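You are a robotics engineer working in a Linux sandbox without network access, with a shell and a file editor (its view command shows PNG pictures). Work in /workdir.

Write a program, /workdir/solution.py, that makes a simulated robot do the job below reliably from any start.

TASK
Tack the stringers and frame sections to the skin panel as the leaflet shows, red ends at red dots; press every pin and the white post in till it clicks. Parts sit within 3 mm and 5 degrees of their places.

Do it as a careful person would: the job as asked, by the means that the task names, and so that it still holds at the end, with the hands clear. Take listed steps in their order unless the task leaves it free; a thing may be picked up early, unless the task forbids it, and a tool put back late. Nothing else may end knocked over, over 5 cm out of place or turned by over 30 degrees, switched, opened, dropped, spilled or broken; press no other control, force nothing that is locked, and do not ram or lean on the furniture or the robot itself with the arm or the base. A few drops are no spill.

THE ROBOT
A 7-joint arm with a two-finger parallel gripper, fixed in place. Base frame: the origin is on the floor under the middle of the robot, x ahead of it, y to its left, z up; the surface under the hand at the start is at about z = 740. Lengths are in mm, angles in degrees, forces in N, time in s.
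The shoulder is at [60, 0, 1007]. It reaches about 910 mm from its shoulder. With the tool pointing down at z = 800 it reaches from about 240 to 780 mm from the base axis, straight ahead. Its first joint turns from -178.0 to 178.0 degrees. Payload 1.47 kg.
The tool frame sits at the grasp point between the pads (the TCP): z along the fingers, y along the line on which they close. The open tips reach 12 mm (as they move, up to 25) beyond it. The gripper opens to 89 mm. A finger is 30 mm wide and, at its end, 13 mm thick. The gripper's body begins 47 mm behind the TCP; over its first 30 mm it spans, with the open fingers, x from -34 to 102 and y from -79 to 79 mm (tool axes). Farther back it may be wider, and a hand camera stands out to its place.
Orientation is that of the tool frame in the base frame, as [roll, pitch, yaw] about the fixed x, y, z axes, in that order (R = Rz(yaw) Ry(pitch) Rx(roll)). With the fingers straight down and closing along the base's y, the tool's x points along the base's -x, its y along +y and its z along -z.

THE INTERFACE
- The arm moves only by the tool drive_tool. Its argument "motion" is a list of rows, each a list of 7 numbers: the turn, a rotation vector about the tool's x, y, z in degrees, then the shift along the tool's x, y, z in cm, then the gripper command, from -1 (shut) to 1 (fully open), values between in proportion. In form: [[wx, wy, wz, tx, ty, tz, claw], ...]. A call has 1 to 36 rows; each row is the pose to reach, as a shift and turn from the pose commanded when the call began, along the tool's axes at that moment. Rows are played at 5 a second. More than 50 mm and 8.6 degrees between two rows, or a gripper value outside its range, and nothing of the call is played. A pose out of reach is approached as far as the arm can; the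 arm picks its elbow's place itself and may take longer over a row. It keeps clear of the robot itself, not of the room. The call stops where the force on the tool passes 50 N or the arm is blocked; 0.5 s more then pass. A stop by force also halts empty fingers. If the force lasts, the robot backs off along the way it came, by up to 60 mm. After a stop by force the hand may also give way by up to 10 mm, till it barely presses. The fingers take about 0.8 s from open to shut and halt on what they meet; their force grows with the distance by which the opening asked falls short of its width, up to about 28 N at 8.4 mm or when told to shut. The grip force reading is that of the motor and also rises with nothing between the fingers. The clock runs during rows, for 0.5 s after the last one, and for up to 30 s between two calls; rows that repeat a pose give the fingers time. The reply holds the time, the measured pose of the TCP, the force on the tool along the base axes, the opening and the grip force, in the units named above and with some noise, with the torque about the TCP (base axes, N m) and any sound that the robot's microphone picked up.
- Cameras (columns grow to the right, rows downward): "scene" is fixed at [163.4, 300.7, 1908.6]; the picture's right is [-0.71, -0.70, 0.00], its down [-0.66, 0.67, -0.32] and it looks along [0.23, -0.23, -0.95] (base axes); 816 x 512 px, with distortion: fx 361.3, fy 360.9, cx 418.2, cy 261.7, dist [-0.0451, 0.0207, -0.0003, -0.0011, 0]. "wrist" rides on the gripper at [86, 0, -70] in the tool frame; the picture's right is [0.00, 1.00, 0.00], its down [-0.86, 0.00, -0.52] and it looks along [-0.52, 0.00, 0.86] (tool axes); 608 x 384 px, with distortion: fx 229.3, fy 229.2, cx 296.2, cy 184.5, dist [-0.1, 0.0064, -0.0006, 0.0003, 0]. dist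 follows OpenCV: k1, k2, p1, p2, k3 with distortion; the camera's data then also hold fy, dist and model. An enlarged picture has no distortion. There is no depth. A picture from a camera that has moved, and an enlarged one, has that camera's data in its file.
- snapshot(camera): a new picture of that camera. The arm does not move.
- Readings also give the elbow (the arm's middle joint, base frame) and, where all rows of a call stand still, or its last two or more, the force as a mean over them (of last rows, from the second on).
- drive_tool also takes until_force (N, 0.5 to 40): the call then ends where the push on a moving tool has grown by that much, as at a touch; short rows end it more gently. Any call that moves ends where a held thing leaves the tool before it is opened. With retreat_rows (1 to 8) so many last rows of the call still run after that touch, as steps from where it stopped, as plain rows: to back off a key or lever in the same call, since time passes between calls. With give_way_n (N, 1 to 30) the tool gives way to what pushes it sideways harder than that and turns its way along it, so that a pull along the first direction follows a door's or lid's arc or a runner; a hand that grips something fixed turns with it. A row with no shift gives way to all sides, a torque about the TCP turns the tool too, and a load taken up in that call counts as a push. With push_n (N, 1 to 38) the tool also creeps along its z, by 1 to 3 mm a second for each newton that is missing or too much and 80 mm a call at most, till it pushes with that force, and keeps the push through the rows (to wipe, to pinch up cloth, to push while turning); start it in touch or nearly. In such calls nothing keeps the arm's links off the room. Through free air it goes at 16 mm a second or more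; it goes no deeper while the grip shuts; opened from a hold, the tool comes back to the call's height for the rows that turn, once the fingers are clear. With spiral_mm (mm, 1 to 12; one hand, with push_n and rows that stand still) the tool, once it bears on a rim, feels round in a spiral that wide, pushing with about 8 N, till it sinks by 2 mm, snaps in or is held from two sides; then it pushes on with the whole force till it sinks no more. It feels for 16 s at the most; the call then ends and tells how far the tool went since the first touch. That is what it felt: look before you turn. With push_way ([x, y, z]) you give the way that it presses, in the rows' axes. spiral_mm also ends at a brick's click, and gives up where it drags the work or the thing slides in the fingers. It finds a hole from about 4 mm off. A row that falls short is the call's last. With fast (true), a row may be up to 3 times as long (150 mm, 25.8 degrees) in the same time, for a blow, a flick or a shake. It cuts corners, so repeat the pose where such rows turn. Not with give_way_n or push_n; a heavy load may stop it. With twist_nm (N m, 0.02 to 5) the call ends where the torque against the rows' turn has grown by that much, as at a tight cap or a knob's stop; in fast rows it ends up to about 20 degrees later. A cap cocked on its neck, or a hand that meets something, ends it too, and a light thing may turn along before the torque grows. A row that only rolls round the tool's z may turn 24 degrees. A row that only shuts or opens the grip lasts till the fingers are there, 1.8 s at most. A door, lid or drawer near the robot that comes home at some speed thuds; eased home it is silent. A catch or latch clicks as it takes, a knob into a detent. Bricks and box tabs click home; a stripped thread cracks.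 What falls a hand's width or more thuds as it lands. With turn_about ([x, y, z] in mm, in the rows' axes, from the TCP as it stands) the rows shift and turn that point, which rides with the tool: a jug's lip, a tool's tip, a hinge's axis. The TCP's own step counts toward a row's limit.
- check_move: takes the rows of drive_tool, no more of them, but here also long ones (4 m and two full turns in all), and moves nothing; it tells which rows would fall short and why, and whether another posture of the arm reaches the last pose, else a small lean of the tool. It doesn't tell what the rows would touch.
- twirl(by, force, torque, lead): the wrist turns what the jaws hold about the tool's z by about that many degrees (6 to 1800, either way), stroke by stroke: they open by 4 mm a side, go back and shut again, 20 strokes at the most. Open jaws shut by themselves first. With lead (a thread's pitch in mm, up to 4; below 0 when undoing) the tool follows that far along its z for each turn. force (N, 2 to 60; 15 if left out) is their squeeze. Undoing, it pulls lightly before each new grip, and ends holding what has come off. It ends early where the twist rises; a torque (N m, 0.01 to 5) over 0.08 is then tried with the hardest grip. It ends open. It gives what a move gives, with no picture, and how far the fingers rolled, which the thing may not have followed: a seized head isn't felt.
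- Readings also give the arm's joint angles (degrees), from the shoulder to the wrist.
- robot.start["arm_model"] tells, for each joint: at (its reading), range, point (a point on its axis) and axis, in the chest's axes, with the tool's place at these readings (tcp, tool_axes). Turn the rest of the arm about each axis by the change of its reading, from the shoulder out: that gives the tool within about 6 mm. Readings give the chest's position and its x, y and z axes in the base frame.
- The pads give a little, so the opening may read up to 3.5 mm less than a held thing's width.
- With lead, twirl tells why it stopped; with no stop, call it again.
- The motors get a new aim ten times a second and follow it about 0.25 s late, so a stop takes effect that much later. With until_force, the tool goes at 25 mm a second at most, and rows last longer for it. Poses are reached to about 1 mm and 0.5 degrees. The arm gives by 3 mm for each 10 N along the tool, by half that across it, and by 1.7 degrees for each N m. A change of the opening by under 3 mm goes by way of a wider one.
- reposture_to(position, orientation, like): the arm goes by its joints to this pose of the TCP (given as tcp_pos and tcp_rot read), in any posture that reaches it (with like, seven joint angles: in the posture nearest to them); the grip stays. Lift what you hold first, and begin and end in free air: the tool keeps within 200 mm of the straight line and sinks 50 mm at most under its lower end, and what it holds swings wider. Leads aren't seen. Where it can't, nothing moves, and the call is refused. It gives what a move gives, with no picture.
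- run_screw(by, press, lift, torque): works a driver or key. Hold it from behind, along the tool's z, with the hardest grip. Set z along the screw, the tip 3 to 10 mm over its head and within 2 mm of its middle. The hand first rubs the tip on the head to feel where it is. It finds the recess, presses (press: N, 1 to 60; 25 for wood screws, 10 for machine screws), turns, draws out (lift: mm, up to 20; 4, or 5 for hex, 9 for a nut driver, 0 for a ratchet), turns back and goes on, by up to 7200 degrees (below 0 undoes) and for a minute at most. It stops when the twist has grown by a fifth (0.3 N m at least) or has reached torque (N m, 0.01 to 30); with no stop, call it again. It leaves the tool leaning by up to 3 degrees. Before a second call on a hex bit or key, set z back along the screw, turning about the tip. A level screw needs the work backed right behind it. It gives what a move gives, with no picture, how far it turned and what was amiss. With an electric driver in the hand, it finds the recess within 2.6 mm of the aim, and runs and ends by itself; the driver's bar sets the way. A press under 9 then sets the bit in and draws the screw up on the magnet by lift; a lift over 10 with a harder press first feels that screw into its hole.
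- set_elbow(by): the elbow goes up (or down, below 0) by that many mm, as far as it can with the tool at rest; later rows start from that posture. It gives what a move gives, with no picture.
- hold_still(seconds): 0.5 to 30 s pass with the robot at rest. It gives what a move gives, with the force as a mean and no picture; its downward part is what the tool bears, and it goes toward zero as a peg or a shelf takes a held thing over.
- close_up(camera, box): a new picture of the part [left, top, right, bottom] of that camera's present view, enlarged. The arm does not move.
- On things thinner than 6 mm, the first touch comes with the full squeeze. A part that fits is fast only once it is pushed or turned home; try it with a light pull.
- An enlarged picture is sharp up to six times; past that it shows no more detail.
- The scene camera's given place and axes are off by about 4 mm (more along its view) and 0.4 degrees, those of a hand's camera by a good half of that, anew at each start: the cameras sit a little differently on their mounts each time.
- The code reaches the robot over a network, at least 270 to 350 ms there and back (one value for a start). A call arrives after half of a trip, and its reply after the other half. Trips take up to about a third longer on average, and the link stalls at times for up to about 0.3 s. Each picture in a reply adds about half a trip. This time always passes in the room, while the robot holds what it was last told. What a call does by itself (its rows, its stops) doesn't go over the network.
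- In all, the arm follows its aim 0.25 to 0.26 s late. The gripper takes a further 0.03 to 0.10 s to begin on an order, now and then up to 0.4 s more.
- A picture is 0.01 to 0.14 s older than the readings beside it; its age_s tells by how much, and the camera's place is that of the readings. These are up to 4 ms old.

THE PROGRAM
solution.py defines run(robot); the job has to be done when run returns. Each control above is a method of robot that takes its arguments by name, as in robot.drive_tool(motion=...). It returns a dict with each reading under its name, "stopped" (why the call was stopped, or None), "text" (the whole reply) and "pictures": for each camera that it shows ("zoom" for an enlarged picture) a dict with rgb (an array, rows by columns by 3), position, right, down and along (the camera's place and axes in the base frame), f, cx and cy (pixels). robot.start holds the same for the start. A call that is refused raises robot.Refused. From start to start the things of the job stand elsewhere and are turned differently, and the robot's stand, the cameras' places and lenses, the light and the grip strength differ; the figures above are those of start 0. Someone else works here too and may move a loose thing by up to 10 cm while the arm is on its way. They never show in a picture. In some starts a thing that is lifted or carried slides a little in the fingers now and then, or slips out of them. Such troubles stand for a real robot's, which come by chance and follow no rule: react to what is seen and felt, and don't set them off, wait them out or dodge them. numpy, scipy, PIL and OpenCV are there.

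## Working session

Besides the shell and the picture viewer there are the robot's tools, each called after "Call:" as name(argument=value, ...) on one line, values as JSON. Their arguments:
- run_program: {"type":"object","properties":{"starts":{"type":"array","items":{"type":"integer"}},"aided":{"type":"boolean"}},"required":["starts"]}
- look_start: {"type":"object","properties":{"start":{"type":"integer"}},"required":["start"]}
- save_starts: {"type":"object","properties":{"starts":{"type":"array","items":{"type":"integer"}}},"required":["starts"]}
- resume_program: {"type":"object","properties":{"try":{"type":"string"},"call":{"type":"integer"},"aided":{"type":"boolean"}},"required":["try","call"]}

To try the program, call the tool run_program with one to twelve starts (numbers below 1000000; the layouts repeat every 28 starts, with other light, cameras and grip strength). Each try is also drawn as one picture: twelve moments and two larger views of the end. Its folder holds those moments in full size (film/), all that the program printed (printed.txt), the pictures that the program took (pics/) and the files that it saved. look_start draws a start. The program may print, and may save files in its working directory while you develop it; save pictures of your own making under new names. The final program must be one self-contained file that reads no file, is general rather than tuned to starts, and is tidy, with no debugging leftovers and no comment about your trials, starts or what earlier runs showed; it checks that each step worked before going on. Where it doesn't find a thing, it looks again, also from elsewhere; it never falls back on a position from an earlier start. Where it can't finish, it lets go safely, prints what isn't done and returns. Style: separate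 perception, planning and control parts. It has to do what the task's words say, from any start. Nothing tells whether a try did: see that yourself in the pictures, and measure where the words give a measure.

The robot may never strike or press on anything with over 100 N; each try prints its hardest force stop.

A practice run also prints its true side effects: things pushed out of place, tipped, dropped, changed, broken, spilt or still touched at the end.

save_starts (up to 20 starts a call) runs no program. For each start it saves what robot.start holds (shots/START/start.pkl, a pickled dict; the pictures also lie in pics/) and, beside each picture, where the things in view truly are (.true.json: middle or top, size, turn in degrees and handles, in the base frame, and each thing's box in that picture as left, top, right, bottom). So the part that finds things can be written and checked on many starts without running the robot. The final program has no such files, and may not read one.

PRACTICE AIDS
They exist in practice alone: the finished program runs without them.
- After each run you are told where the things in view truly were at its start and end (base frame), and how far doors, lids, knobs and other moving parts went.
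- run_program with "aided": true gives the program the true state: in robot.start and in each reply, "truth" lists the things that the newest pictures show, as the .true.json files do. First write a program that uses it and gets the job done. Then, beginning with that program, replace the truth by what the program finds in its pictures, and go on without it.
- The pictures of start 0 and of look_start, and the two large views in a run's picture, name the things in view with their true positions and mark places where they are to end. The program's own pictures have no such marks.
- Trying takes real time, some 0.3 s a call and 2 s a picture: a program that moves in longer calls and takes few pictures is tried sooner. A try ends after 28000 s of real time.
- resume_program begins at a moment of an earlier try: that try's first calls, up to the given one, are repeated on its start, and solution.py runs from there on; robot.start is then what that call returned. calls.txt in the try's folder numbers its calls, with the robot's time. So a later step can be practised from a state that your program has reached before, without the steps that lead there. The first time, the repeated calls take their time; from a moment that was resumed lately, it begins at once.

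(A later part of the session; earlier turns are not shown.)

```bash
cd /workdir && ls -la . src dev runs && wc -l src/*.py
```

```text
.:
total 80
drwxr-xr-x  9 agent agent  4096 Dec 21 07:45 .
drwxr-xr-x 22 root  root   4096 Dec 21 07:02 ..
drwxr-xr-x  2 agent agent  4096 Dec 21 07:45 __pycache__
drwxr-xr-x  2 agent agent  4096 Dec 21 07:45 dev
drwxr-xr-x  2 agent agent  4096 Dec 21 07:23 pics
drwxr-xr-x 13 agent agent  4096 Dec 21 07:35 runs
drwxr-xr-x 20 agent agent  4096 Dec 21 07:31 shots
-rw-r--r--  1 agent agent 36943 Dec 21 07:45 solution.py
drwxr-xr-x  2 agent agent  4096 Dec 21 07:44 src
drwxr-xr-x  3 agent agent  4096 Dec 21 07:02 start0

dev:
total 108
drwxr-xr-x 2 agent agent  4096 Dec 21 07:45 .
drwxr-xr-x 9 agent agent  4096 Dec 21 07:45 ..
-rw-r--r-- 1 agent agent  3800 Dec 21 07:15 b1.py
-rw-r--r-- 1 agent agent  8671 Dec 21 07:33 b2.py
-rw-r--r-- 1 agent agent  1965 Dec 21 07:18 ba0.py
-rw-r--r-- 1 agent agent  1594 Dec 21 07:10 base0.py
-rwxr-xr-x 1 agent agent   236 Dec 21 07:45 build.sh
-rw-r--r-- 1 agent agent   184 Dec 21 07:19 cal0.npy
-rw-r--r-- 1 agent agent  2408 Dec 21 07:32 ik1.py
-rw-r--r-- 1 agent agent  4181 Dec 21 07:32 k2.py
-rw-r--r-- 1 agent agent  1773 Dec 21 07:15 kin0.py
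-rw-r--r-- 1 agent agent 36943 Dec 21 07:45 lib.py
-rw-r--r-- 1 agent agent   791 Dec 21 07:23 m1.py
-rw-r--r-- 1 agent agent  1226 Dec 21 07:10 sheet.py
-rw-r--r-- 1 agent agent  1874 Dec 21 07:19 util.py

runs:
total 52
drwxr-xr-x 13 agent agent 4096 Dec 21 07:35 .
drwxr-xr-x  9 agent agent 4096 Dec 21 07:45 ..
drwxr-xr-x  4 agent agent 4096 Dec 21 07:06 002_start0
drwxr-xr-x  4 agent agent 4096 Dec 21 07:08 003_start0
drwxr-xr-x  4 agent agent 4096 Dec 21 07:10 004_start0
drwxr-xr-x  4 agent agent 4096 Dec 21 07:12 005_start0
drwxr-xr-x  4 agent agent 4096 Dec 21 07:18 006_start0
drwxr-xr-x  4 agent agent 4096 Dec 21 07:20 007_start0
drwxr-xr-x  4 agent agent 4096 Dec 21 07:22 008_start0
drwxr-xr-x  4 agent agent 4096 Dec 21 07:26 009_start0
drwxr-xr-x  4 agent agent 4096 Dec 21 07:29 010_start0
drwxr-xr-x  4 agent agent 4096 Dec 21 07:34 012_start0
drwxr-xr-x  4 agent agent 4096 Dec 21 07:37 013_start0

src:
total 60
drwxr-xr-x 2 agent agent 4096 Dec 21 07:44 .
drwxr-xr-x 9 agent agent 4096 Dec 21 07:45 ..
-rw-r--r-- 1 agent agent 4769 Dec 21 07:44 00_head.py
-rw-r--r-- 1 agent agent 4386 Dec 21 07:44 10_drawing.py
-rw-r--r-- 1 agent agent 6116 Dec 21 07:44 20_view.py
-rw-r--r-- 1 agent agent 2782 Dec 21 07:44 25_panel.py
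-rw-r--r-- 1 agent agent 8183 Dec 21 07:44 40_kinematics.py
-rw-r--r-- 1 agent agent 6009 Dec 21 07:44 45_paths.py
-rw-r--r-- 1 agent agent 4698 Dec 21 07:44 60_arm.py
  157 src/00_head.py
  120 src/10_drawing.py
  132 src/20_view.py
   63 src/25_panel.py
  165 src/40_kinematics.py
  135 src/45_paths.py
  116 src/60_arm.py
  888 total
```

```bash
cd /workdir && cat src/00_head.py src/10_drawing.py src/20_view.py
```

```text
"""Tack two stringers and two frame sections to the skin panel, then set the white post.

Parts of this file: geometry, the drawing of the workpiece and its bench, perception,
planning, control, and the job itself. Lengths are in mm, angles in radians unless a
name or a docstring says degrees, forces in N.
"""
import itertools
from dataclasses import dataclass, field

import cv2
import numpy as np
from scipy.optimize import least_squares
from scipy.spatial.transform import Rotation


class Trouble(Exception):
    """A step did not work; the caller may look again and retry."""


# ======================================================================================
# Geometry
# ======================================================================================

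UP = np.array([0.0, 0.0, 1.0])
DEG = np.pi / 180


def unit(v):
    v = np.asarray(v, float)
    return v / (np.linalg.norm(v, axis=-1, keepdims=True) + 1e-12)


def heading(angle):
    """Level unit vectors at these bearings."""
    return np.stack([np.cos(angle), np.sin(angle), np.zeros_like(angle, float)], -1)


def bearing(v):
    return np.arctan2(v[1], v[0])


def wrap(angle):
    return (angle + np.pi) % (2 * np.pi) - np.pi


def rot_y(angle):
    a = np.asarray(angle, float)
    c, s, o, i = np.cos(a), np.sin(a), np.zeros_like(a), np.ones_like(a)
    return np.stack([c, o, s, o, i, o, -s, o, c], -1).reshape(a.shape + (3, 3))


def rot_z(angle):
    a = np.asarray(angle, float)
    c, s, o, i = np.cos(a), np.sin(a), np.zeros_like(a), np.ones_like(a)
    return np.stack([c, -s, o, s, c, o, o, o, i], -1).reshape(a.shape + (3, 3))


def turn(rotvec):
    return Rotation.from_rotvec(rotvec).as_matrix()


def turn_between(a, b):
    """The least turn that takes direction a to direction b."""
    axis = np.cross(a, b)
    return turn(unit(axis) * np.arctan2(np.linalg.norm(axis), np.dot(a, b)))


def attitude(facing, tilt=0.0, lean=0.0):
    """Tool axes with the camera toward a bearing, raised by tilt, and leaning sideways."""
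    return rot_z(facing) @ turn([lean, 0, 0]) @ rot_y(-tilt) @ np.diag([1.0, -1.0, -1.0])


class Pose:
    """A place p and axes R (columns). Calling it maps local points to the parent frame."""

    def __init__(self, p=(0, 0, 0), R=None):
        self.p = np.array(p, float)
        self.R = np.eye(3) if R is None else np.array(R, float)

    def __call__(self, points):
        return np.asarray(points, float) @ self.R.T + self.p

    def __matmul__(self, other):
        return Pose(self(other.p), self.R @ other.R)

    def local(self, points):
        return (np.asarray(points, float) - self.p) @ self.R

    def inverse(self):
        return Pose(-self.p @ self.R, self.R.T)

    def shifted(self, by):
        return Pose(self.p + by, self.R)

    def raised(self, by):
        return self.shifted(UP * by)

    def nudged(self, step):
        """Shifted by step[:3] and turned by step[3:], both along its own axes."""
        return self @ Pose(step[:3], turn(step[3:6]))

    def offset(self, other):
        """Shift and rotation vector from this pose to another, along its own axes."""
        return self.local(other.p), Rotation.from_matrix(self.R.T @ other.R).as_rotvec()

    @property
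    def axis(self):
        return self.R[:, 0]


def pose_along(p, axis):
    """A pose with its x along axis and its y level."""
    x = unit(axis)
    y = unit(np.cross(UP, x)) if abs(x[2]) < 0.9999 else np.array([0.0, 1.0, 0.0])
    y = unit(y - x * (x @ y))
    return Pose(p, np.column_stack([x, y, np.cross(x, y)]))


@dataclass
class Solid:
    """A box, or a cylinder along its x, by its middle and half sizes."""
    pose: Pose
    half: np.ndarray
    round: bool = False

    def at(self, pose):
        return Solid(pose @ self.pose, self.half, self.round)

    def corners(self):
        """Points whose convex hull is the solid."""
        if self.round:
            a = np.arange(12) * np.pi / 6
            shape = [(x, y, z) for x in (-1, 1) for y, z in zip(np.cos(a), np.sin(a))]
        else:
            shape = list(itertools.product((-1, 1), repeat=3))
        return self.pose(np.array(shape) * self.half)


def box(x, y, z):
    """A box from its spans."""
    spans = np.array([x, y, z], float)
    return Solid(Pose(spans.mean(1)), np.ptp(spans, axis=1) / 2)


def rod(x, radius):
    return Solid(Pose([np.mean(x), 0, 0]), np.array([np.ptp(x) / 2, radius, radius]), True)


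def shell(x, y, z, step):
    """Points on the faces of a box given by its spans."""
    axes = [np.linspace(a, b, int(np.ceil(abs(b - a) / step)) + 1) for a, b in (x, y, z)]
    grid = np.stack(np.meshgrid(*axes, indexing="ij"), -1)
    inner = np.zeros(grid.shape[:3], bool)
    inner[1:-1, 1:-1, 1:-1] = True
    return grid[~inner]


# ======================================================================================
# The drawing: parts, panel and bench
# ======================================================================================
# Panel frame: origin in the middle of the skin, x toward the leaflet, y to the left.

@dataclass(eq=False)
class PinKind:
    """A turned part. Its x runs from the head to the point; outline lists (x, radius)."""
    name: str
    outline: list
    shoulder: float
    solids: list
    holes: list
    seat: float

    @property
    def head(self):
        return self.outline[0][0]

    @property
    def point(self):
        return self.outline[-1][0]

    @property
    def radius(self):
        return max(r for _, r in self.outline)


@dataclass(eq=False)
class BarKind:
    """A Z-section. Its x runs along its holes, away from the red end; y is toward the web."""
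    name: str
    half_length: float
    height: float
    flange: float
    edge: float
    web: tuple
    lip: float
    feet: list
    holes: list
    places: list

    @property
    def solids(self):
        along = (-self.half_length, self.half_length)
        return ([box(foot, (self.edge, self.web[1]), (0, self.flange)) for foot in self.feet]
                + [box(along, self.web, (0, self.height)),
                   box(along, (self.web[0], self.lip), (self.height - 3, self.height))])

    @property
    def spine(self):
        """The y midway between the two faces that the fingers grip."""
        return (self.web[0] + self.lip) / 2

    @property
    def cap(self):
        """The middle of the top of the red end."""
        return np.array([7 - self.half_length, self.spine, self.height])


def tack_pin(name, shank, holes, seat):
    outline = [(-25, 6.5), (-24.5, 7), (-21, 7), (-20, 6), (7, 6), (11, 4.5),
               (11, shank), (20.5, shank), (25, 0.5)]
    solids = [rod((-25, -21), 7), rod((-21, 11), 6), rod((11, 25), shank)]
    return PinKind(name, outline, 11, solids, holes, seat)


STRINGER = BarKind("stringer", 160, 22, 2, -8.5, (9, 12), 18.7, [(-160, 160)],
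                   [(-150, 3.2), (-120, 2.6), (0, 2.6), (120, 2.6), (150, 3.2)],
                   [Pose([x, 0, 0], rot_z(-np.pi / 2)) for x in (50, -50)])
FRAME = BarKind("frame section", 115, 40, 2.5, -11, (19, 22), 29,
                [(-115, -64), (-26.5, 36.5), (73, 115)],
                [(-108, 3.3), (-88, 3.4), (0, 3.4), (88, 3.4), (108, 3.3)],
                [Pose([0, y, 0]) for y in (65, -65)])
GOLD = tack_pin("gold pin", 2.0, [(x, y) for x in (50, -50) for y in (120, 0, -120)],
                STRINGER.flange)
BLACK = tack_pin("black pin", 2.8, [(x, y) for y in (65, -65) for x in (88, 0, -88)],
                 FRAME.flange)
POST = PinKind("white post",
               [(-21, 8.5), (-20.5, 9), (-18, 9), (-15.5, 6.5), (3.5, 6.5), (5.5, 9), (9, 9),
                (9, 2.9), (17, 2.9), (21, 1)],
               9, [rod((-21, -17), 9), rod((-17, 5), 6.5), rod((5, 9), 9), rod((9, 21), 2.9)],
               [(0, 130)], 0.0)
PIN_KINDS = (GOLD, BLACK, POST)

SKIN_HOLES = np.array([(x, y, 0) for kind in PIN_KINDS for x, y in kind.holes], float)
RED_DOTS = np.array([(50, 165, 0), (-50, 165, 0), (-121, 65, 0), (-121, -65, 0)], float)
DOWELS = [place([kind.holes[end][0], 0, 0])
          for kind in (STRINGER, FRAME) for place in kind.places for end in (0, -1)]
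SKIN_HALF = (125, 175)
BENCH_Z = -22.0
BENCH_X, BENCH_Y = (-200, 470), (-650, 650)
NOMINAL_BENCH_HEIGHT = 740.0

PANEL_BASE = box((-131, 131), (-181, 181), (BENCH_Z, 0))
RACKS = [box((-125, 125), (y - 19, y + 19), (BENCH_Z, BENCH_Z + 18)) for y in (380, -380)] + [
    box((-154, -116), (-289, -251), (BENCH_Z, BENCH_Z + 18))]
LEAFLET = box((0, 300), (-270, 270), (0, 335)).at(Pose([250, 0, BENCH_Z], rot_y(35 * DEG)))
SURROUNDINGS = [
    box((325, 460), (-585, -445), (BENCH_Z, BENCH_Z + 40)),
    box((335, 460), (410, 560), (BENCH_Z, BENCH_Z + 60)),
    box((480, 900), (-2000, 2000), (BENCH_Z, 1500)),
    box((-200, 480), (720, 1500), (BENCH_Z, 80)),
    box((-200, 480), (-1500, -720), (BENCH_Z, 80))]


@dataclass(eq=False)
class Thing:
    """A part somewhere on the bench."""
    kind: object
    pose: Pose
    placed: bool = False
    failures: int = 0
    tried: list = field(default_factory=list)

    @property
    def solids(self):
        return [solid.at(self.pose) for solid in self.kind.solids]


# ======================================================================================
# Perception: pictures
# ======================================================================================

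class View:
    """A picture with its camera, and the hand's state if the camera rides on the hand."""

    def __init__(self, picture, correction=None, tool=None, gap=None):
        self.rgb = np.asarray(picture["rgb"])[..., :3].astype(np.float32)
        u, _, v = np.linalg.svd(np.array([picture[k] for k in ("right", "down", "along")]).T)
        self.given = Pose(picture["position"], u @ v)
        self.camera = self.given @ (correction or Pose())
        self.focal = np.array([picture["f"], picture.get("fy", picture["f"])], float)
        self.centre = np.array([picture["cx"], picture["cy"]], float) - 0.25
        self.bulge = list(picture.get("dist", (0, 0)))[:2]
        self.tool, self.gap = tool, gap

    def project(self, points, camera=None):
        local = (camera or self.camera).local(points)
        flat = local[..., :2] / np.maximum(local[..., 2:], 1e-3)
        r2 = np.minimum((flat ** 2).sum(-1, keepdims=True), 3.5)
        return self.centre + self.focal * flat * (1 + r2 * (self.bulge[0] + r2 * self.bulge[1]))

    def rays(self, pixels):
        """Unit rays in the base frame through pixels of an undistorted picture."""
        flat = (np.asarray(pixels, float) - self.centre) / self.focal
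        return unit(np.concatenate([flat, np.ones_like(flat[..., :1])], -1) @ self.camera.R.T)

    def on_level(self, pixels, z):
        rays = self.rays(pixels)
        return self.camera.p + rays * (z - self.camera.p[2]) / np.minimum(rays[..., 2:], -1e-3)

    def scale(self, point):
        """Pixels per mm at a point."""
        return self.focal[0] / self.camera.local(point)[2]

    def read(self, image, pixels, outside=np.nan):
        """Interpolated values of an image, of this picture's size, at these pixels."""
        shape = pixels.shape[:-1]
        flat = np.clip(pixels.reshape(-1, 2), -9e3, 9e3).astype(np.float32)
        count = len(flat)
        rows = np.resize(flat, (count // 1024 + 1, 1024, 2))
        values = cv2.remap(image, rows, None, cv2.INTER_LINEAR, borderValue=(outside,) * 4)
        return values.reshape((-1,) + image.shape[2:])[:count].reshape(shape + image.shape[2:])

    def sample(self, image, points, outside=np.nan):
        return self.read(image, self.project(points), outside)

    def cover(self, hulls, grow=0):
        """Mask of the pixels covered by the convex hulls of some point sets."""
        mask = np.zeros(self.rgb.shape[:2], np.uint8)
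        for points in hulls:
            points = points[self.camera.local(points)[:, 2] > 5]
            if len(points) > 2:
                outline = cv2.convexHull(np.clip(self.project(points), -2e4, 2e4).astype(np.float32))
                cv2.fillConvexPoly(mask, np.round(outline * 8).astype(np.int32), 1, shift=3)
        return cv2.dilate(mask, disc(grow)) > 0

    def hand_mask(self, grow=4):
        """Mask of the pixels in which the hand sees itself."""
        if self.tool is None:
            return np.zeros(self.rgb.shape[:2], bool)
        face, tip = self.gap / 2, finger_reach(self.gap)
        parts = [box((-30, 33), (-56, 56), (-66, -47))]
        for side in (1, -1):
            parts += [box((-16, 16), (side * face, side * (face + 14)), (tip - 45, tip)),
                      box((-15, 15), (side * face, side * (face + 36)), (-60, tip - 42))]
        return self.cover([part.at(self.tool).corners() for part in parts], grow)


def disc(radius):
    size = 2 * int(round(radius)) + 1
    return cv2.getStructuringElement(cv2.MORPH_ELLIPSE, (size, size))


def level_grid(frame, x, y, step, z=0.0):
    """Points (rows along x, columns along y) on a level of a frame."""
    xs, ys = np.meshgrid(np.arange(x[0], x[1] + step / 2, step),
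                         np.arange(y[0], y[1] + step / 2, step), indexing="ij")
    return frame(np.stack([xs, ys, np.full_like(xs, z, float)], -1))


def blobs(mask):
    """Pixel index arrays (rows, columns) of a mask's connected parts, largest first."""
    count, labels, stats, _ = cv2.connectedComponentsWithStats(mask.astype(np.uint8))
    order = 1 + np.argsort(-stats[1:, cv2.CC_STAT_AREA])
    return [np.nonzero(labels == i) for i in order[:min(count, 80)]]


def is_green(rgb):
    r, g, b = np.moveaxis(rgb, -1, 0)
    return (g > 1.13 * r + 2) & (g > 1.1 * b + 2)


def is_red(rgb):
    r, g, b = np.moveaxis(rgb, -1, 0)
    return (r > 1.6 * g + 8) & (r > 1.5 * b) & (g < 1.45 * b + 12)


def find_hole(view, frame, radius, search):
    """Middle of a dark round hole near the origin of a frame, in its xy plane, or None."""
    step = radius / 10
    reach = search + 1.8 * radius
    grid = level_grid(frame, (-reach, reach), (-reach, reach), step)
    patch = view.sample(np.log(view.rgb[..., 1] + 12), grid)
    hidden = view.sample(view.hand_mask().astype(np.float32), grid, 1.0) > 0
    patch[hidden] = np.nan
    if np.isnan(patch).mean() > 0.6:
        return None
    r = np.hypot(*np.mgrid[-17:18, -17:18])
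    model = np.clip(r - 9.5, 0, 1).astype(np.float32)
    lost = cv2.matchTemplate(np.isnan(patch).astype(np.float32), (r < 14).astype(np.float32),
                             cv2.TM_CCORR) > 0.5
    patch = np.nan_to_num(patch, nan=float(np.nanmedian(patch)))
    fit = cv2.matchTemplate(patch, cv2.GaussianBlur(model, (0, 0), 1.2), cv2.TM_CCOEFF_NORMED)
    fit[lost] = 0
    i, j = np.unravel_index(fit.argmax(), fit.shape)
    if fit[i, j] < 0.6 or not (0 < i < fit.shape[0] - 1 and 0 < j < fit.shape[1] - 1):
        return None
    window = patch[i:i + 35, j:j + 35]
    if np.median(window[r > 12]) - np.median(window[r < 7]) < 0.15:
        return None
    di, dj = peak(fit[i - 1:i + 2, j]), peak(fit[i, j - 1:j + 2])
    return grid[i + 17, j + 17] + frame.R @ [di * step, dj * step, 0]


def peak(three):
    """Offset of a parabola's top from the middle one of three samples."""
    a, b, c = three
    return np.clip((a - c) / (2 * np.minimum(a - 2 * b + c, -1e-9)), -1, 1)
```

```bash
cd /workdir && cat src/25_panel.py src/40_kinematics.py src/45_paths.py src/60_arm.py
```

```text
# ======================================================================================
# Perception: the panel, and the hand camera's true mounting
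# ======================================================================================

def green_patch(views, z):
    """Points of the largest green area that the views show on a level, within reach."""
    grid = level_grid(Pose(), (-500, 1000), (-900, 900), 3, z)
    green = np.zeros(grid.shape[:2], bool)
    for view in views:
        green |= is_green(view.sample(view.rgb, grid, 0.0))
    green &= np.linalg.norm(grid[..., :2], axis=-1) < 950
    parts = blobs(cv2.morphologyEx(green.astype(np.uint8), cv2.MORPH_OPEN, disc(5)))
    return grid[parts[0]] if parts and len(parts[0][0]) > 600 else None


def find_panel(view, z):
    """The panel's pose from a view of all of it: its green oblong, turned by the red dots."""
    patch = green_patch([view], z)
    if patch is None:
        return None
    middle, size, angle = cv2.minAreaRect(patch[:, :2].astype(np.float32))
    if abs(np.sort(size) - 2 * np.array(SKIN_HALF)).max() > 25:
        return None
    across = angle * DEG + (0 if size[0] < size[1] else np.pi / 2)
    red = is_red(view.rgb).astype(np.float32)

    def dots_seen(pose):
        return sum(view.sample(red, level_grid(pose @ Pose(dot), (-10, 10), (-10, 10), 1), 0.0)
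                   .max() > 0.5 for dot in RED_DOTS)
    pose = max((Pose([*middle, z], rot_z(across + half)) for half in (0, np.pi)), key=dots_seen)
    return pose if dots_seen(pose) >= 2 else None


def calibrate(views, panel, search):
    """Fit the panel's pose and the camera's mounting error to the skin's holes in all views.

    Returns the pose, the correction and the typical residual in mm.
    """
    sightings = []
    for view in views:
        found = [(hole, find_hole(view, panel @ Pose(hole), 2.6, search)) for hole in SKIN_HOLES]
        found = [(hole, view.project(seen)) for hole, seen in found if seen is not None]
        if len(found) >= 3:
            sightings.append((view, *map(np.array, zip(*found))))
    if not sightings:
        raise Trouble("the skin's holes are not seen")

    def unpack(x):
        return panel.nudged(np.r_[x[:3], 0, 0, x[3] / 200]), Pose(x[4:7], turn(x[7:] / 200))

    def errors(x):
        pose, correction = unpack(x)
        return np.concatenate([
            (view.project(pose(holes), view.given @ correction) - pixels).ravel()
            / view.scale(pose.p) for view, holes, pixels in sightings])

    def with_prior(x):
        return np.r_[errors(x), x[4:7] * 0.04, x[7:] * 0.1]
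    x = least_squares(with_prior, np.zeros(10)).x
    x = least_squares(with_prior, x, loss="cauchy", f_scale=0.25).x
    return (*unpack(x), float(np.median(abs(errors(x)))))


# ======================================================================================
# Planning: the arm and its hand
# ======================================================================================

FINGER_HALF_WIDTH = 15.0
WIDEST_GAP = 88.0


def finger_reach(gap):
    """How far the fingertips stand beyond the TCP; they move on an arc."""
    return 25.2 - 55 + np.sqrt(55 ** 2 - (gap / 2 - 9.5) ** 2)


def finger_points(gap):
    """Points on both fingers in the tool frame."""
    wide, face, tip = (-FINGER_HALF_WIDTH, FINGER_HALF_WIDTH), gap / 2, finger_reach(gap)
    one = np.vstack([shell(wide, (face, face + 13), (tip - 18, tip), 3.4),
                     shell(wide, (face, face + 14), (tip - 42, tip - 23), 7),
                     shell((-14, 14), (face, face + 32), (tip - 72, tip - 50), 12)])
    return np.vstack([one, one * [1, -1, 1]])


HAND_POINTS = np.vstack([
    shell((-28, 30), (-53, 53), (-160, -48), 18),
    shell((-7, 7), (-88, 88), (-97, -50), 16),
    shell((-58, -32), (-20, 20), (-124, -86), 13),
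    Pose([94, 0, -85], rot_y(-31 * DEG))(shell((-13, 13), (-14, 14), (-13, 13), 9)),
    np.linspace([38, 0, -128], [82, 0, -98], 5)])


class Kinematics:
    """The arm as a z-y-z-y-z-y-z chain, with its link offsets taken from the robot's model."""

    def __init__(self, start):
        model = start["arm_model"]
        chest = Pose(start["chest position"], np.array(start["chest axes"]).T)
        self.low, self.high = np.radians(model["range"]).T
        upright, joints = Pose(), []
        for point, axis, angle in zip(model["point"], model["axis"], np.radians(model["at"])):
            joints.append(upright(point))
            undo = turn(-angle * unit(axis))
            upright = upright @ Pose(point - undo @ point, undo)
        tool = upright @ Pose(model["tcp"], np.array(model["tool_axes"]).T)
        in_plane = np.array([1.0, 0.0, 1.0])
        self.shoulder = chest(joints[0])
        self.upper = (joints[3] - joints[0]) * in_plane
        self.fore = (joints[5] - joints[3]) * in_plane
        self.hand = (tool.p - joints[5]) * in_plane
        self.mount = tool.R.round()

    def links(self, q):
        """Elbow, wrist, wrist axis, TCP and tool axes for an array of postures."""
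        upper = rot_z(q[:, 0]) @ rot_y(q[:, 1]) @ rot_z(q[:, 2])
        fore = upper @ rot_y(q[:, 3])
        hand = fore @ rot_z(q[:, 4]) @ rot_y(q[:, 5])
        elbow = self.shoulder + upper @ self.upper
        wrist = elbow + fore @ self.fore
        tool = hand @ rot_z(q[:, 6]) @ self.mount
        return elbow, wrist, hand[:, :, 1], wrist + hand @ self.hand, tool

    def tool(self, q):
        *_, p, R = self.links(q[None])
        return Pose(p[0], R[0])

    def postures(self, pose):
        """Joint angles that reach a pose: a closed-form solution for each last-joint angle."""
        q7 = np.arange(-171, 172, 1.5) * DEG
        hand = pose.R @ self.mount.T @ rot_z(-q7)
        span = pose.p - hand @ self.hand - self.shoulder
        a, b = np.linalg.norm(self.upper), np.linalg.norm(self.fore)
        bend = ((span ** 2).sum(1) - a * a - b * b) / (2 * a * b)
        q7, hand, span, bend = (x[abs(bend) < 1] for x in (q7, hand, span, bend))
        q4 = np.arctan2(*self.upper[::2]) - np.arctan2(*self.fore[::2]) + np.arccos(bend)
        folded = self.upper + rot_y(q4) @ self.fore
        splay = q4 - np.arctan2(folded[:, 0], folded[:, 2])
        line = unit(span)
        side = np.cross(line, hand[:, :, 1])
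        swivel = (-np.cos(splay) * (line * hand[:, :, 1]).sum(1)
                  / (np.sin(splay) * np.linalg.norm(side, axis=1) + 1e-12))
        q7, hand, q4, splay, line, side, swivel = (
            x[abs(swivel) <= 1] for x in (q7, hand, q4, splay, line, unit(side), swivel))
        found = []
        for sign in (1, -1):
            hinge = (swivel[:, None] * side
                     + sign * np.sqrt(1 - swivel ** 2)[:, None] * np.cross(line, side))
            along = np.cos(splay)[:, None] * line + np.sin(splay)[:, None] * np.cross(hinge, line)
            fore = np.stack([np.cross(hinge, along), hinge, along], -1)
            upper, wrist = fore @ rot_y(-q4), fore.transpose(0, 2, 1) @ hand
            q1 = np.arctan2(upper[:, 1, 2], upper[:, 0, 2])
            q2 = np.arccos(np.clip(upper[:, 2, 2], -1, 1))
            q3 = np.arctan2(upper[:, 2, 1], -upper[:, 2, 0])
            q5 = np.arctan2(-wrist[:, 0, 1], wrist[:, 1, 1])
            q6 = np.arctan2(-wrist[:, 2, 0], wrist[:, 2, 2])
            found += [np.c_[q1, q2, q3, q4, q5, q6, q7],
                      np.c_[wrap(q1 + np.pi), -q2, wrap(q3 + np.pi), q4, q5, q6, q7]]
        q = np.vstack(found)
        return q[((q > self.low + 4 * DEG) & (q < self.high - 4 * DEG)).all(1)]

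    def strain(self, q):
        """How awkward each posture is: elbow swung out, joints near their ends, arm taut."""
        def over(value, limit):
            return np.maximum(0, value - limit * DEG)
        size = abs(q)
        return (0.5 * size[:, 2] + 2 * over(size[:, 2], 50) + 0.15 * size[:, 4]
                + 1.5 * over(size[:, 4], 110) + 4 * over(size[:, 6], 150)
                + 2 * over(size[:, 0], 100) + 2 * over(-q[:, 1], 25) + 2 * over(q[:, 1], 90)
                + 2.5 * over(-q[:, 3], -50) + 4 * over(q[:, 3], 155)
                + 1.5 * over(-q[:, 5], -20) + 3 * over(q[:, 5], 125))

    def spheres(self, q):
        """Middles (postures x spheres x 3) and radii of spheres that cover the links."""
        elbow, wrist, axis, tcp, R = self.links(q)
        middles = ([(self.shoulder + elbow) / 2]
                   + [elbow + (wrist - elbow) * t for t in (0, 0.25, 0.5, 0.75)]
                   + [wrist + axis * s for s in (-45, 45)]
                   + [tcp - R[:, :, 2] * s for s in (250, 215, 180)])
        return np.stack(middles, 1), np.array([75, 75, 75, 75, 75, 56, 56, 50, 48, 48.0])

    def folded_on_itself(self, q):
        """Whether the hand or wrist comes near the arm's own column, upper arm or forearm."""
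        elbow, wrist, _, tcp, R = self.links(q)
        marks = np.array([(0, 0, 10), (0, 45, -70), (0, -45, -70), (75, 0, -90), (0, 0, -160)])
        hand = tcp[:, None] + marks @ R.transpose(0, 2, 1)
        foot = np.broadcast_to(self.shoulder - 270 * UP, elbow.shape)
        top = np.broadcast_to(self.shoulder, elbow.shape)
        near = np.zeros(len(q), bool)
        for a, b, room in ((foot, top, 125), (top, elbow, 125),
                           (elbow, elbow + 0.8 * (wrist - elbow), 105)):
            line, offset = (b - a)[:, None], hand - a[:, None]
            t = np.clip((offset * line).sum(2) / (line * line).sum(2), 0, 1)
            near |= np.linalg.norm(offset - t[..., None] * line, axis=2).min(1) < room
        return near | (q[:, 3] > 168 * DEG)


class Obstacles:
    """A set of solids above the bench top, for distance queries."""

    def __init__(self, solids, floor):
        self.floor = floor
        self.middle = np.array([s.pose.p for s in solids])
        self.axes = np.array([s.pose.R for s in solids])
        self.half = np.array([s.half for s in solids])
        self.round = np.array([s.round for s in solids])

    def _distances(self, points, which):
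        d = abs((points[None] - self.middle[which, None]) @ self.axes[which])
        rods = self.round[which]
        d[rods, :, 1] = np.hypot(d[rods, :, 1], d[rods, :, 2])
        d[rods, :, 2] = -1e3
        d -= self.half[which, None]
        return np.linalg.norm(np.maximum(d, 0), axis=2) + np.minimum(d.max(2), 0)

    def distance(self, points, beyond=30.0, floor=True):
        """Distance of each point from the nearest solid, capped at `beyond`."""
        flat = points.reshape(-1, 3)
        middle = (flat.min(0) + flat.max(0)) / 2
        size = np.linalg.norm(flat - middle, axis=1).max()
        every = np.arange(len(self.half))
        near = every[self._distances(middle[None], every)[:, 0] < size + beyond]
        d = np.minimum(flat[:, 2] - self.floor if floor else np.full(len(flat), beyond), beyond)
        if len(near):
            d = np.minimum(d, self._distances(flat, near).min(0))
        return d.reshape(points.shape[:-1])


# ======================================================================================
# Planning: postures, paths and viewpoints
# ======================================================================================

JOINT_EFFORT = np.array([1.0, 1.0, 0.7, 0.7, 0.6, 0.6, 0.45])


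class Bench:
    """What is known of the bench: the panel's pose and every part on it."""

    def __init__(self, panel=None):
        self.panel = panel
        self.things = []

    @property
    def top(self):
        return self.panel.p[2] + BENCH_Z if self.panel else NOMINAL_BENCH_HEIGHT

    def of(self, kind, placed=None):
        return [t for t in self.things if t.kind is kind and placed in (None, t.placed)]

    def fixtures(self):
        dowels = [box((x - 3, x + 3), (y - 3, y + 3), (0, 11)) for x, y, _ in DOWELS]
        return [s.at(self.panel) for s in [PANEL_BASE, LEAFLET] + RACKS + SURROUNDINGS + dowels]

    def obstacles(self, without=()):
        if self.panel is None:
            unknown = box((-2000, 2000), (-2000, 2000), (0, self.top + 100))
            return Obstacles([unknown], -np.inf)
        loose = [s for thing in self.things if thing not in without for s in thing.solids]
        return Obstacles(self.fixtures() + loose, self.top)


class Planner:
    """Finds postures and joint paths that keep the arm clear of given obstacles."""

    def __init__(self, kinematics, obstacles, load=None):
        self.kin = kinematics
        self.obstacles = obstacles
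        coarse = shell((-15, 15), (-58, 58), (-45, 25), 15)
        self.outline = np.vstack([HAND_POINTS, coarse] + ([] if load is None else [load]))

    def arm_clear(self, q):
        middles, radii = self.kin.spheres(q)
        room = (self.obstacles.distance(middles, beyond=100) - radii).min(1)
        return (room > 8) & ~self.kin.folded_on_itself(q)

    def hand_room(self, pose):
        return self.obstacles.distance(pose(self.outline)).min()

    def posture(self, pose, near=None, then=(), pull=0.35):
        """The best (posture, cost) at a pose from which straight moves reach `then`."""
        q = self.kin.postures(pose)
        if not len(q):
            return None, np.inf
        cost = self.kin.strain(q)
        if near is not None:
            cost = cost + pull * np.linalg.norm((q - near) * JOINT_EFFORT, axis=1)
        best = np.argsort(cost)[::2][:40]
        q, cost = q[best], cost[best]
        cost[~self.arm_clear(q)] = np.inf
        last = q
        for later in then:
            options = self.kin.postures(later)
            if not len(options) or cost.min() == np.inf:
                return None, np.inf
            change = abs(last[:, None] - options[None]).max(2)
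            last = options[(change + 0.1 * self.kin.strain(options)).argmin(1)]
            cost = cost + 0.5 * self.kin.strain(last)
            cost[(change.min(1) > 32 * DEG) | ~self.arm_clear(last)] = np.inf
        return (q[cost.argmin()], cost.min()) if cost.min() < np.inf else (None, np.inf)

    def hop_clear(self, a, b):
        """Whether a straight move of the joints is clear and keeps near the tool's line."""
        steps = int(abs((b - a) * JOINT_EFFORT).max() / (4 * DEG)) + 3
        t = np.linspace(0, 1, steps)[:, None]
        q = a + (b - a) * t
        *_, p, R = self.kin.links(q)
        if (np.linalg.norm(p - p[0] - (p[-1] - p[0]) * t, axis=1).max() > 130
                or p[:, 2].min() < min(p[0, 2], p[-1, 2]) - 30
                or p[:, 2].max() > max(p[0, 2], p[-1, 2]) + 60
                or not self.arm_clear(q[1:-1]).all()):
            return False
        room = [self.hand_room(Pose(*place)) for place in zip(p, R)]
        return min(room[1:-1]) >= min(14, room[0] - 1, room[-1] - 1)

    def path(self, a, b, depth=3):
        """Postures that lead from a to b, or None."""
        if self.hop_clear(a, b):
            return [b]
        if depth == 0:
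            return None
        middle = (a + b) / 2
        start, end, halfway = self.kin.tool(a), self.kin.tool(b), self.kin.tool(middle)
        on_line = (start.p + end.p) / 2
        upright = turn_between(halfway.R[:, 2], -UP) @ halfway.R
        attempts = 0
        for lift, R, blend in itertools.product((0, 45, 100, 180), (halfway.R, upright), (0, 1)):
            place = on_line + blend * (halfway.p - on_line) * [1, 1, 0] + lift * UP
            if self.hand_room(Pose(place, R)) < 25:
                continue
            via, _ = self.posture(Pose(place, R), middle, pull=3)
            if via is None or abs(via - middle).max() > 60 * DEG:
                continue
            first = self.path(a, via, depth - 1)
            second = first and self.path(via, b, depth - 1)
            if second:
                return first + second
            attempts += 1
            if attempts > depth:
                break
        return None

    def viewpoints(self, mount, target, distance, near, toward=UP, facings=None, slack=35 * DEG):
        """(pose, posture) pairs, best first, that see a target from about a given direction.

        The target appears somewhat above the picture's middle, clear of the fingers.
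        """
        inward = unit((self.kin.shoulder - target) * [1, 1, 0])
        sight = mount.R @ unit([0, -0.22, 1])
        level = np.arctan2(-sight[0], sight[2])
        found = []
        for give in np.arange(0, slack + 0.01, 12 * DEG):
            back = unit(toward + inward * np.tan(give))
            for facing in np.arange(12) * 30 * DEG if facings is None else facings:
                R = turn_between(UP, back) @ attitude(facing, level)
                pose = Pose(target + back * distance - R @ mount.p, R)
                q, cost = self.posture(pose, near)
                if q is not None and self.hand_room(pose) > 16:
                    found.append((cost + 2.5 * give, pose, q))
            if len(found) >= 3 and min(f[0] for f in found) < 2.5 * give + 1.2:
                break
        return [f[1:] for f in sorted(found, key=lambda f: f[0])]


# ======================================================================================
# Control: the arm, the gripper and the hand camera
# ======================================================================================

class Arm:
    """Moves the robot and keeps track of where it has been told to be."""

    def __init__(self, robot):
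        self.robot = robot
        self.kin = Kinematics(robot.start)
        self.reading = robot.start
        self.aim = self.pose
        self.opening = self.gap
        self.heard = ""

    @property
    def pose(self):
        angles = Rotation.from_euler("xyz", self.reading["tcp_rot"], degrees=True)
        return Pose(self.reading["tcp_pos"], angles.as_matrix())

    @property
    def joints(self):
        return np.radians(self.reading["joint angles"])

    @property
    def gap(self):
        return self.reading["finger_gap"]

    @property
    def force(self):
        return np.array(self.reading.get("mean force") or self.reading["contact_force"])

    def _note(self, reply):
        self.reading = reply
        self.heard += str(reply.get("heard") or "")
        return reply["stopped"]

    def _rows(self, goal, step, opening):
        shift, twist = self.aim.offset(goal)
        count = int(max(np.linalg.norm(shift) / step, np.linalg.norm(twist) / (7 * DEG))) + 1
        count = min(count, 32)
        claw = float(np.clip((opening + 0.3) / 44.4 - 1, -1, 1)) if opening > 0 else -1.0
        return [[*(twist * t / DEG).tolist(), *(shift * t / 10).tolist(), claw]
                for t in np.arange(1, count + 1) / count]

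    def can_slide(self, goal):
        reply = self.robot.check_move(motion=self._rows(goal, 20, self.opening))
        return not reply.get("would fall short")

    def slide(self, goal, step=30.0, opening=None, rest=0, **options):
        """Move the tool straight to a pose. Returns why it stopped early, or None."""
        if opening is not None:
            self.opening = opening
        rows = self._rows(goal, step, self.opening)
        stopped = self._note(self.robot.drive_tool(motion=rows + rows[-1:] * rest, **options))
        astray = np.linalg.norm(self.pose.p - goal.p) > 2.5 and np.linalg.norm(self.force) < 3
        self.aim = self.pose if stopped or astray or "push_n" in options else goal
        return stopped

    def grip(self, opening):
        self.slide(self.aim, opening=opening, rest=1)

    def hop(self, q, pose=None):
        """Go by the joints to a posture. Returns False if the robot refuses."""
        pose = pose or self.kin.tool(q)
        try:
            stopped = self._note(self.robot.reposture_to(
                position=pose.p.tolist(), like=np.degrees(q).tolist(),
                orientation=Rotation.from_matrix(pose.R).as_euler("xyz", degrees=True).tolist()))
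        except self.robot.Refused:
            return False
        self.aim = self.pose if stopped else pose
        if stopped:
            raise Trouble(f"a move was stopped: {stopped}")
        return True

    def travel(self, planner, pose, q):
        """Go through free air to a pose and posture, in shorter hops where one is refused."""
        path = planner.path(self.joints, q)
        if path is None:
            raise Trouble("no clear path")
        for _ in range(16):
            if self.hop(path[0], pose if len(path) == 1 else None):
                path.pop(0)
                if not path:
                    return
            elif abs(path[0] - self.joints).max() < 15 * DEG:
                break
            else:
                path.insert(0, (self.joints + path[0]) / 2)
        raise Trouble("the arm refuses the path")


class HandCamera:
    """Takes enlarged pictures with the wrist camera and corrects their given pose."""

    def __init__(self, arm):
        self.arm = arm
        self.lens = arm.robot.start["pictures"]["wrist"]
        self.mount = arm.pose.inverse() @ View(self.lens).camera
        self.correction = Pose()

    def shoot(self, points):
        """A picture just wide enough for these points."""
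        whole = View(self.lens)
        whole.camera = self.arm.pose @ self.mount
        size = np.array(whole.rgb.shape[1::-1], float)
        seen = np.clip(whole.project(points), 0, size)
        low, high = seen.min(0), seen.max(0)
        half = size / 2 * np.clip(((high - low) / size).max(), 1 / 6, 1)
        middle = np.clip((low + high) / 2, half, size - half)
        corners = np.r_[np.ceil(middle - half), np.floor(middle + half)].astype(int)
        reply = self.arm.robot.close_up(camera="wrist", box=corners.tolist())
        return View(reply["pictures"]["zoom"], self.correction, self.arm.pose, self.arm.gap)
```

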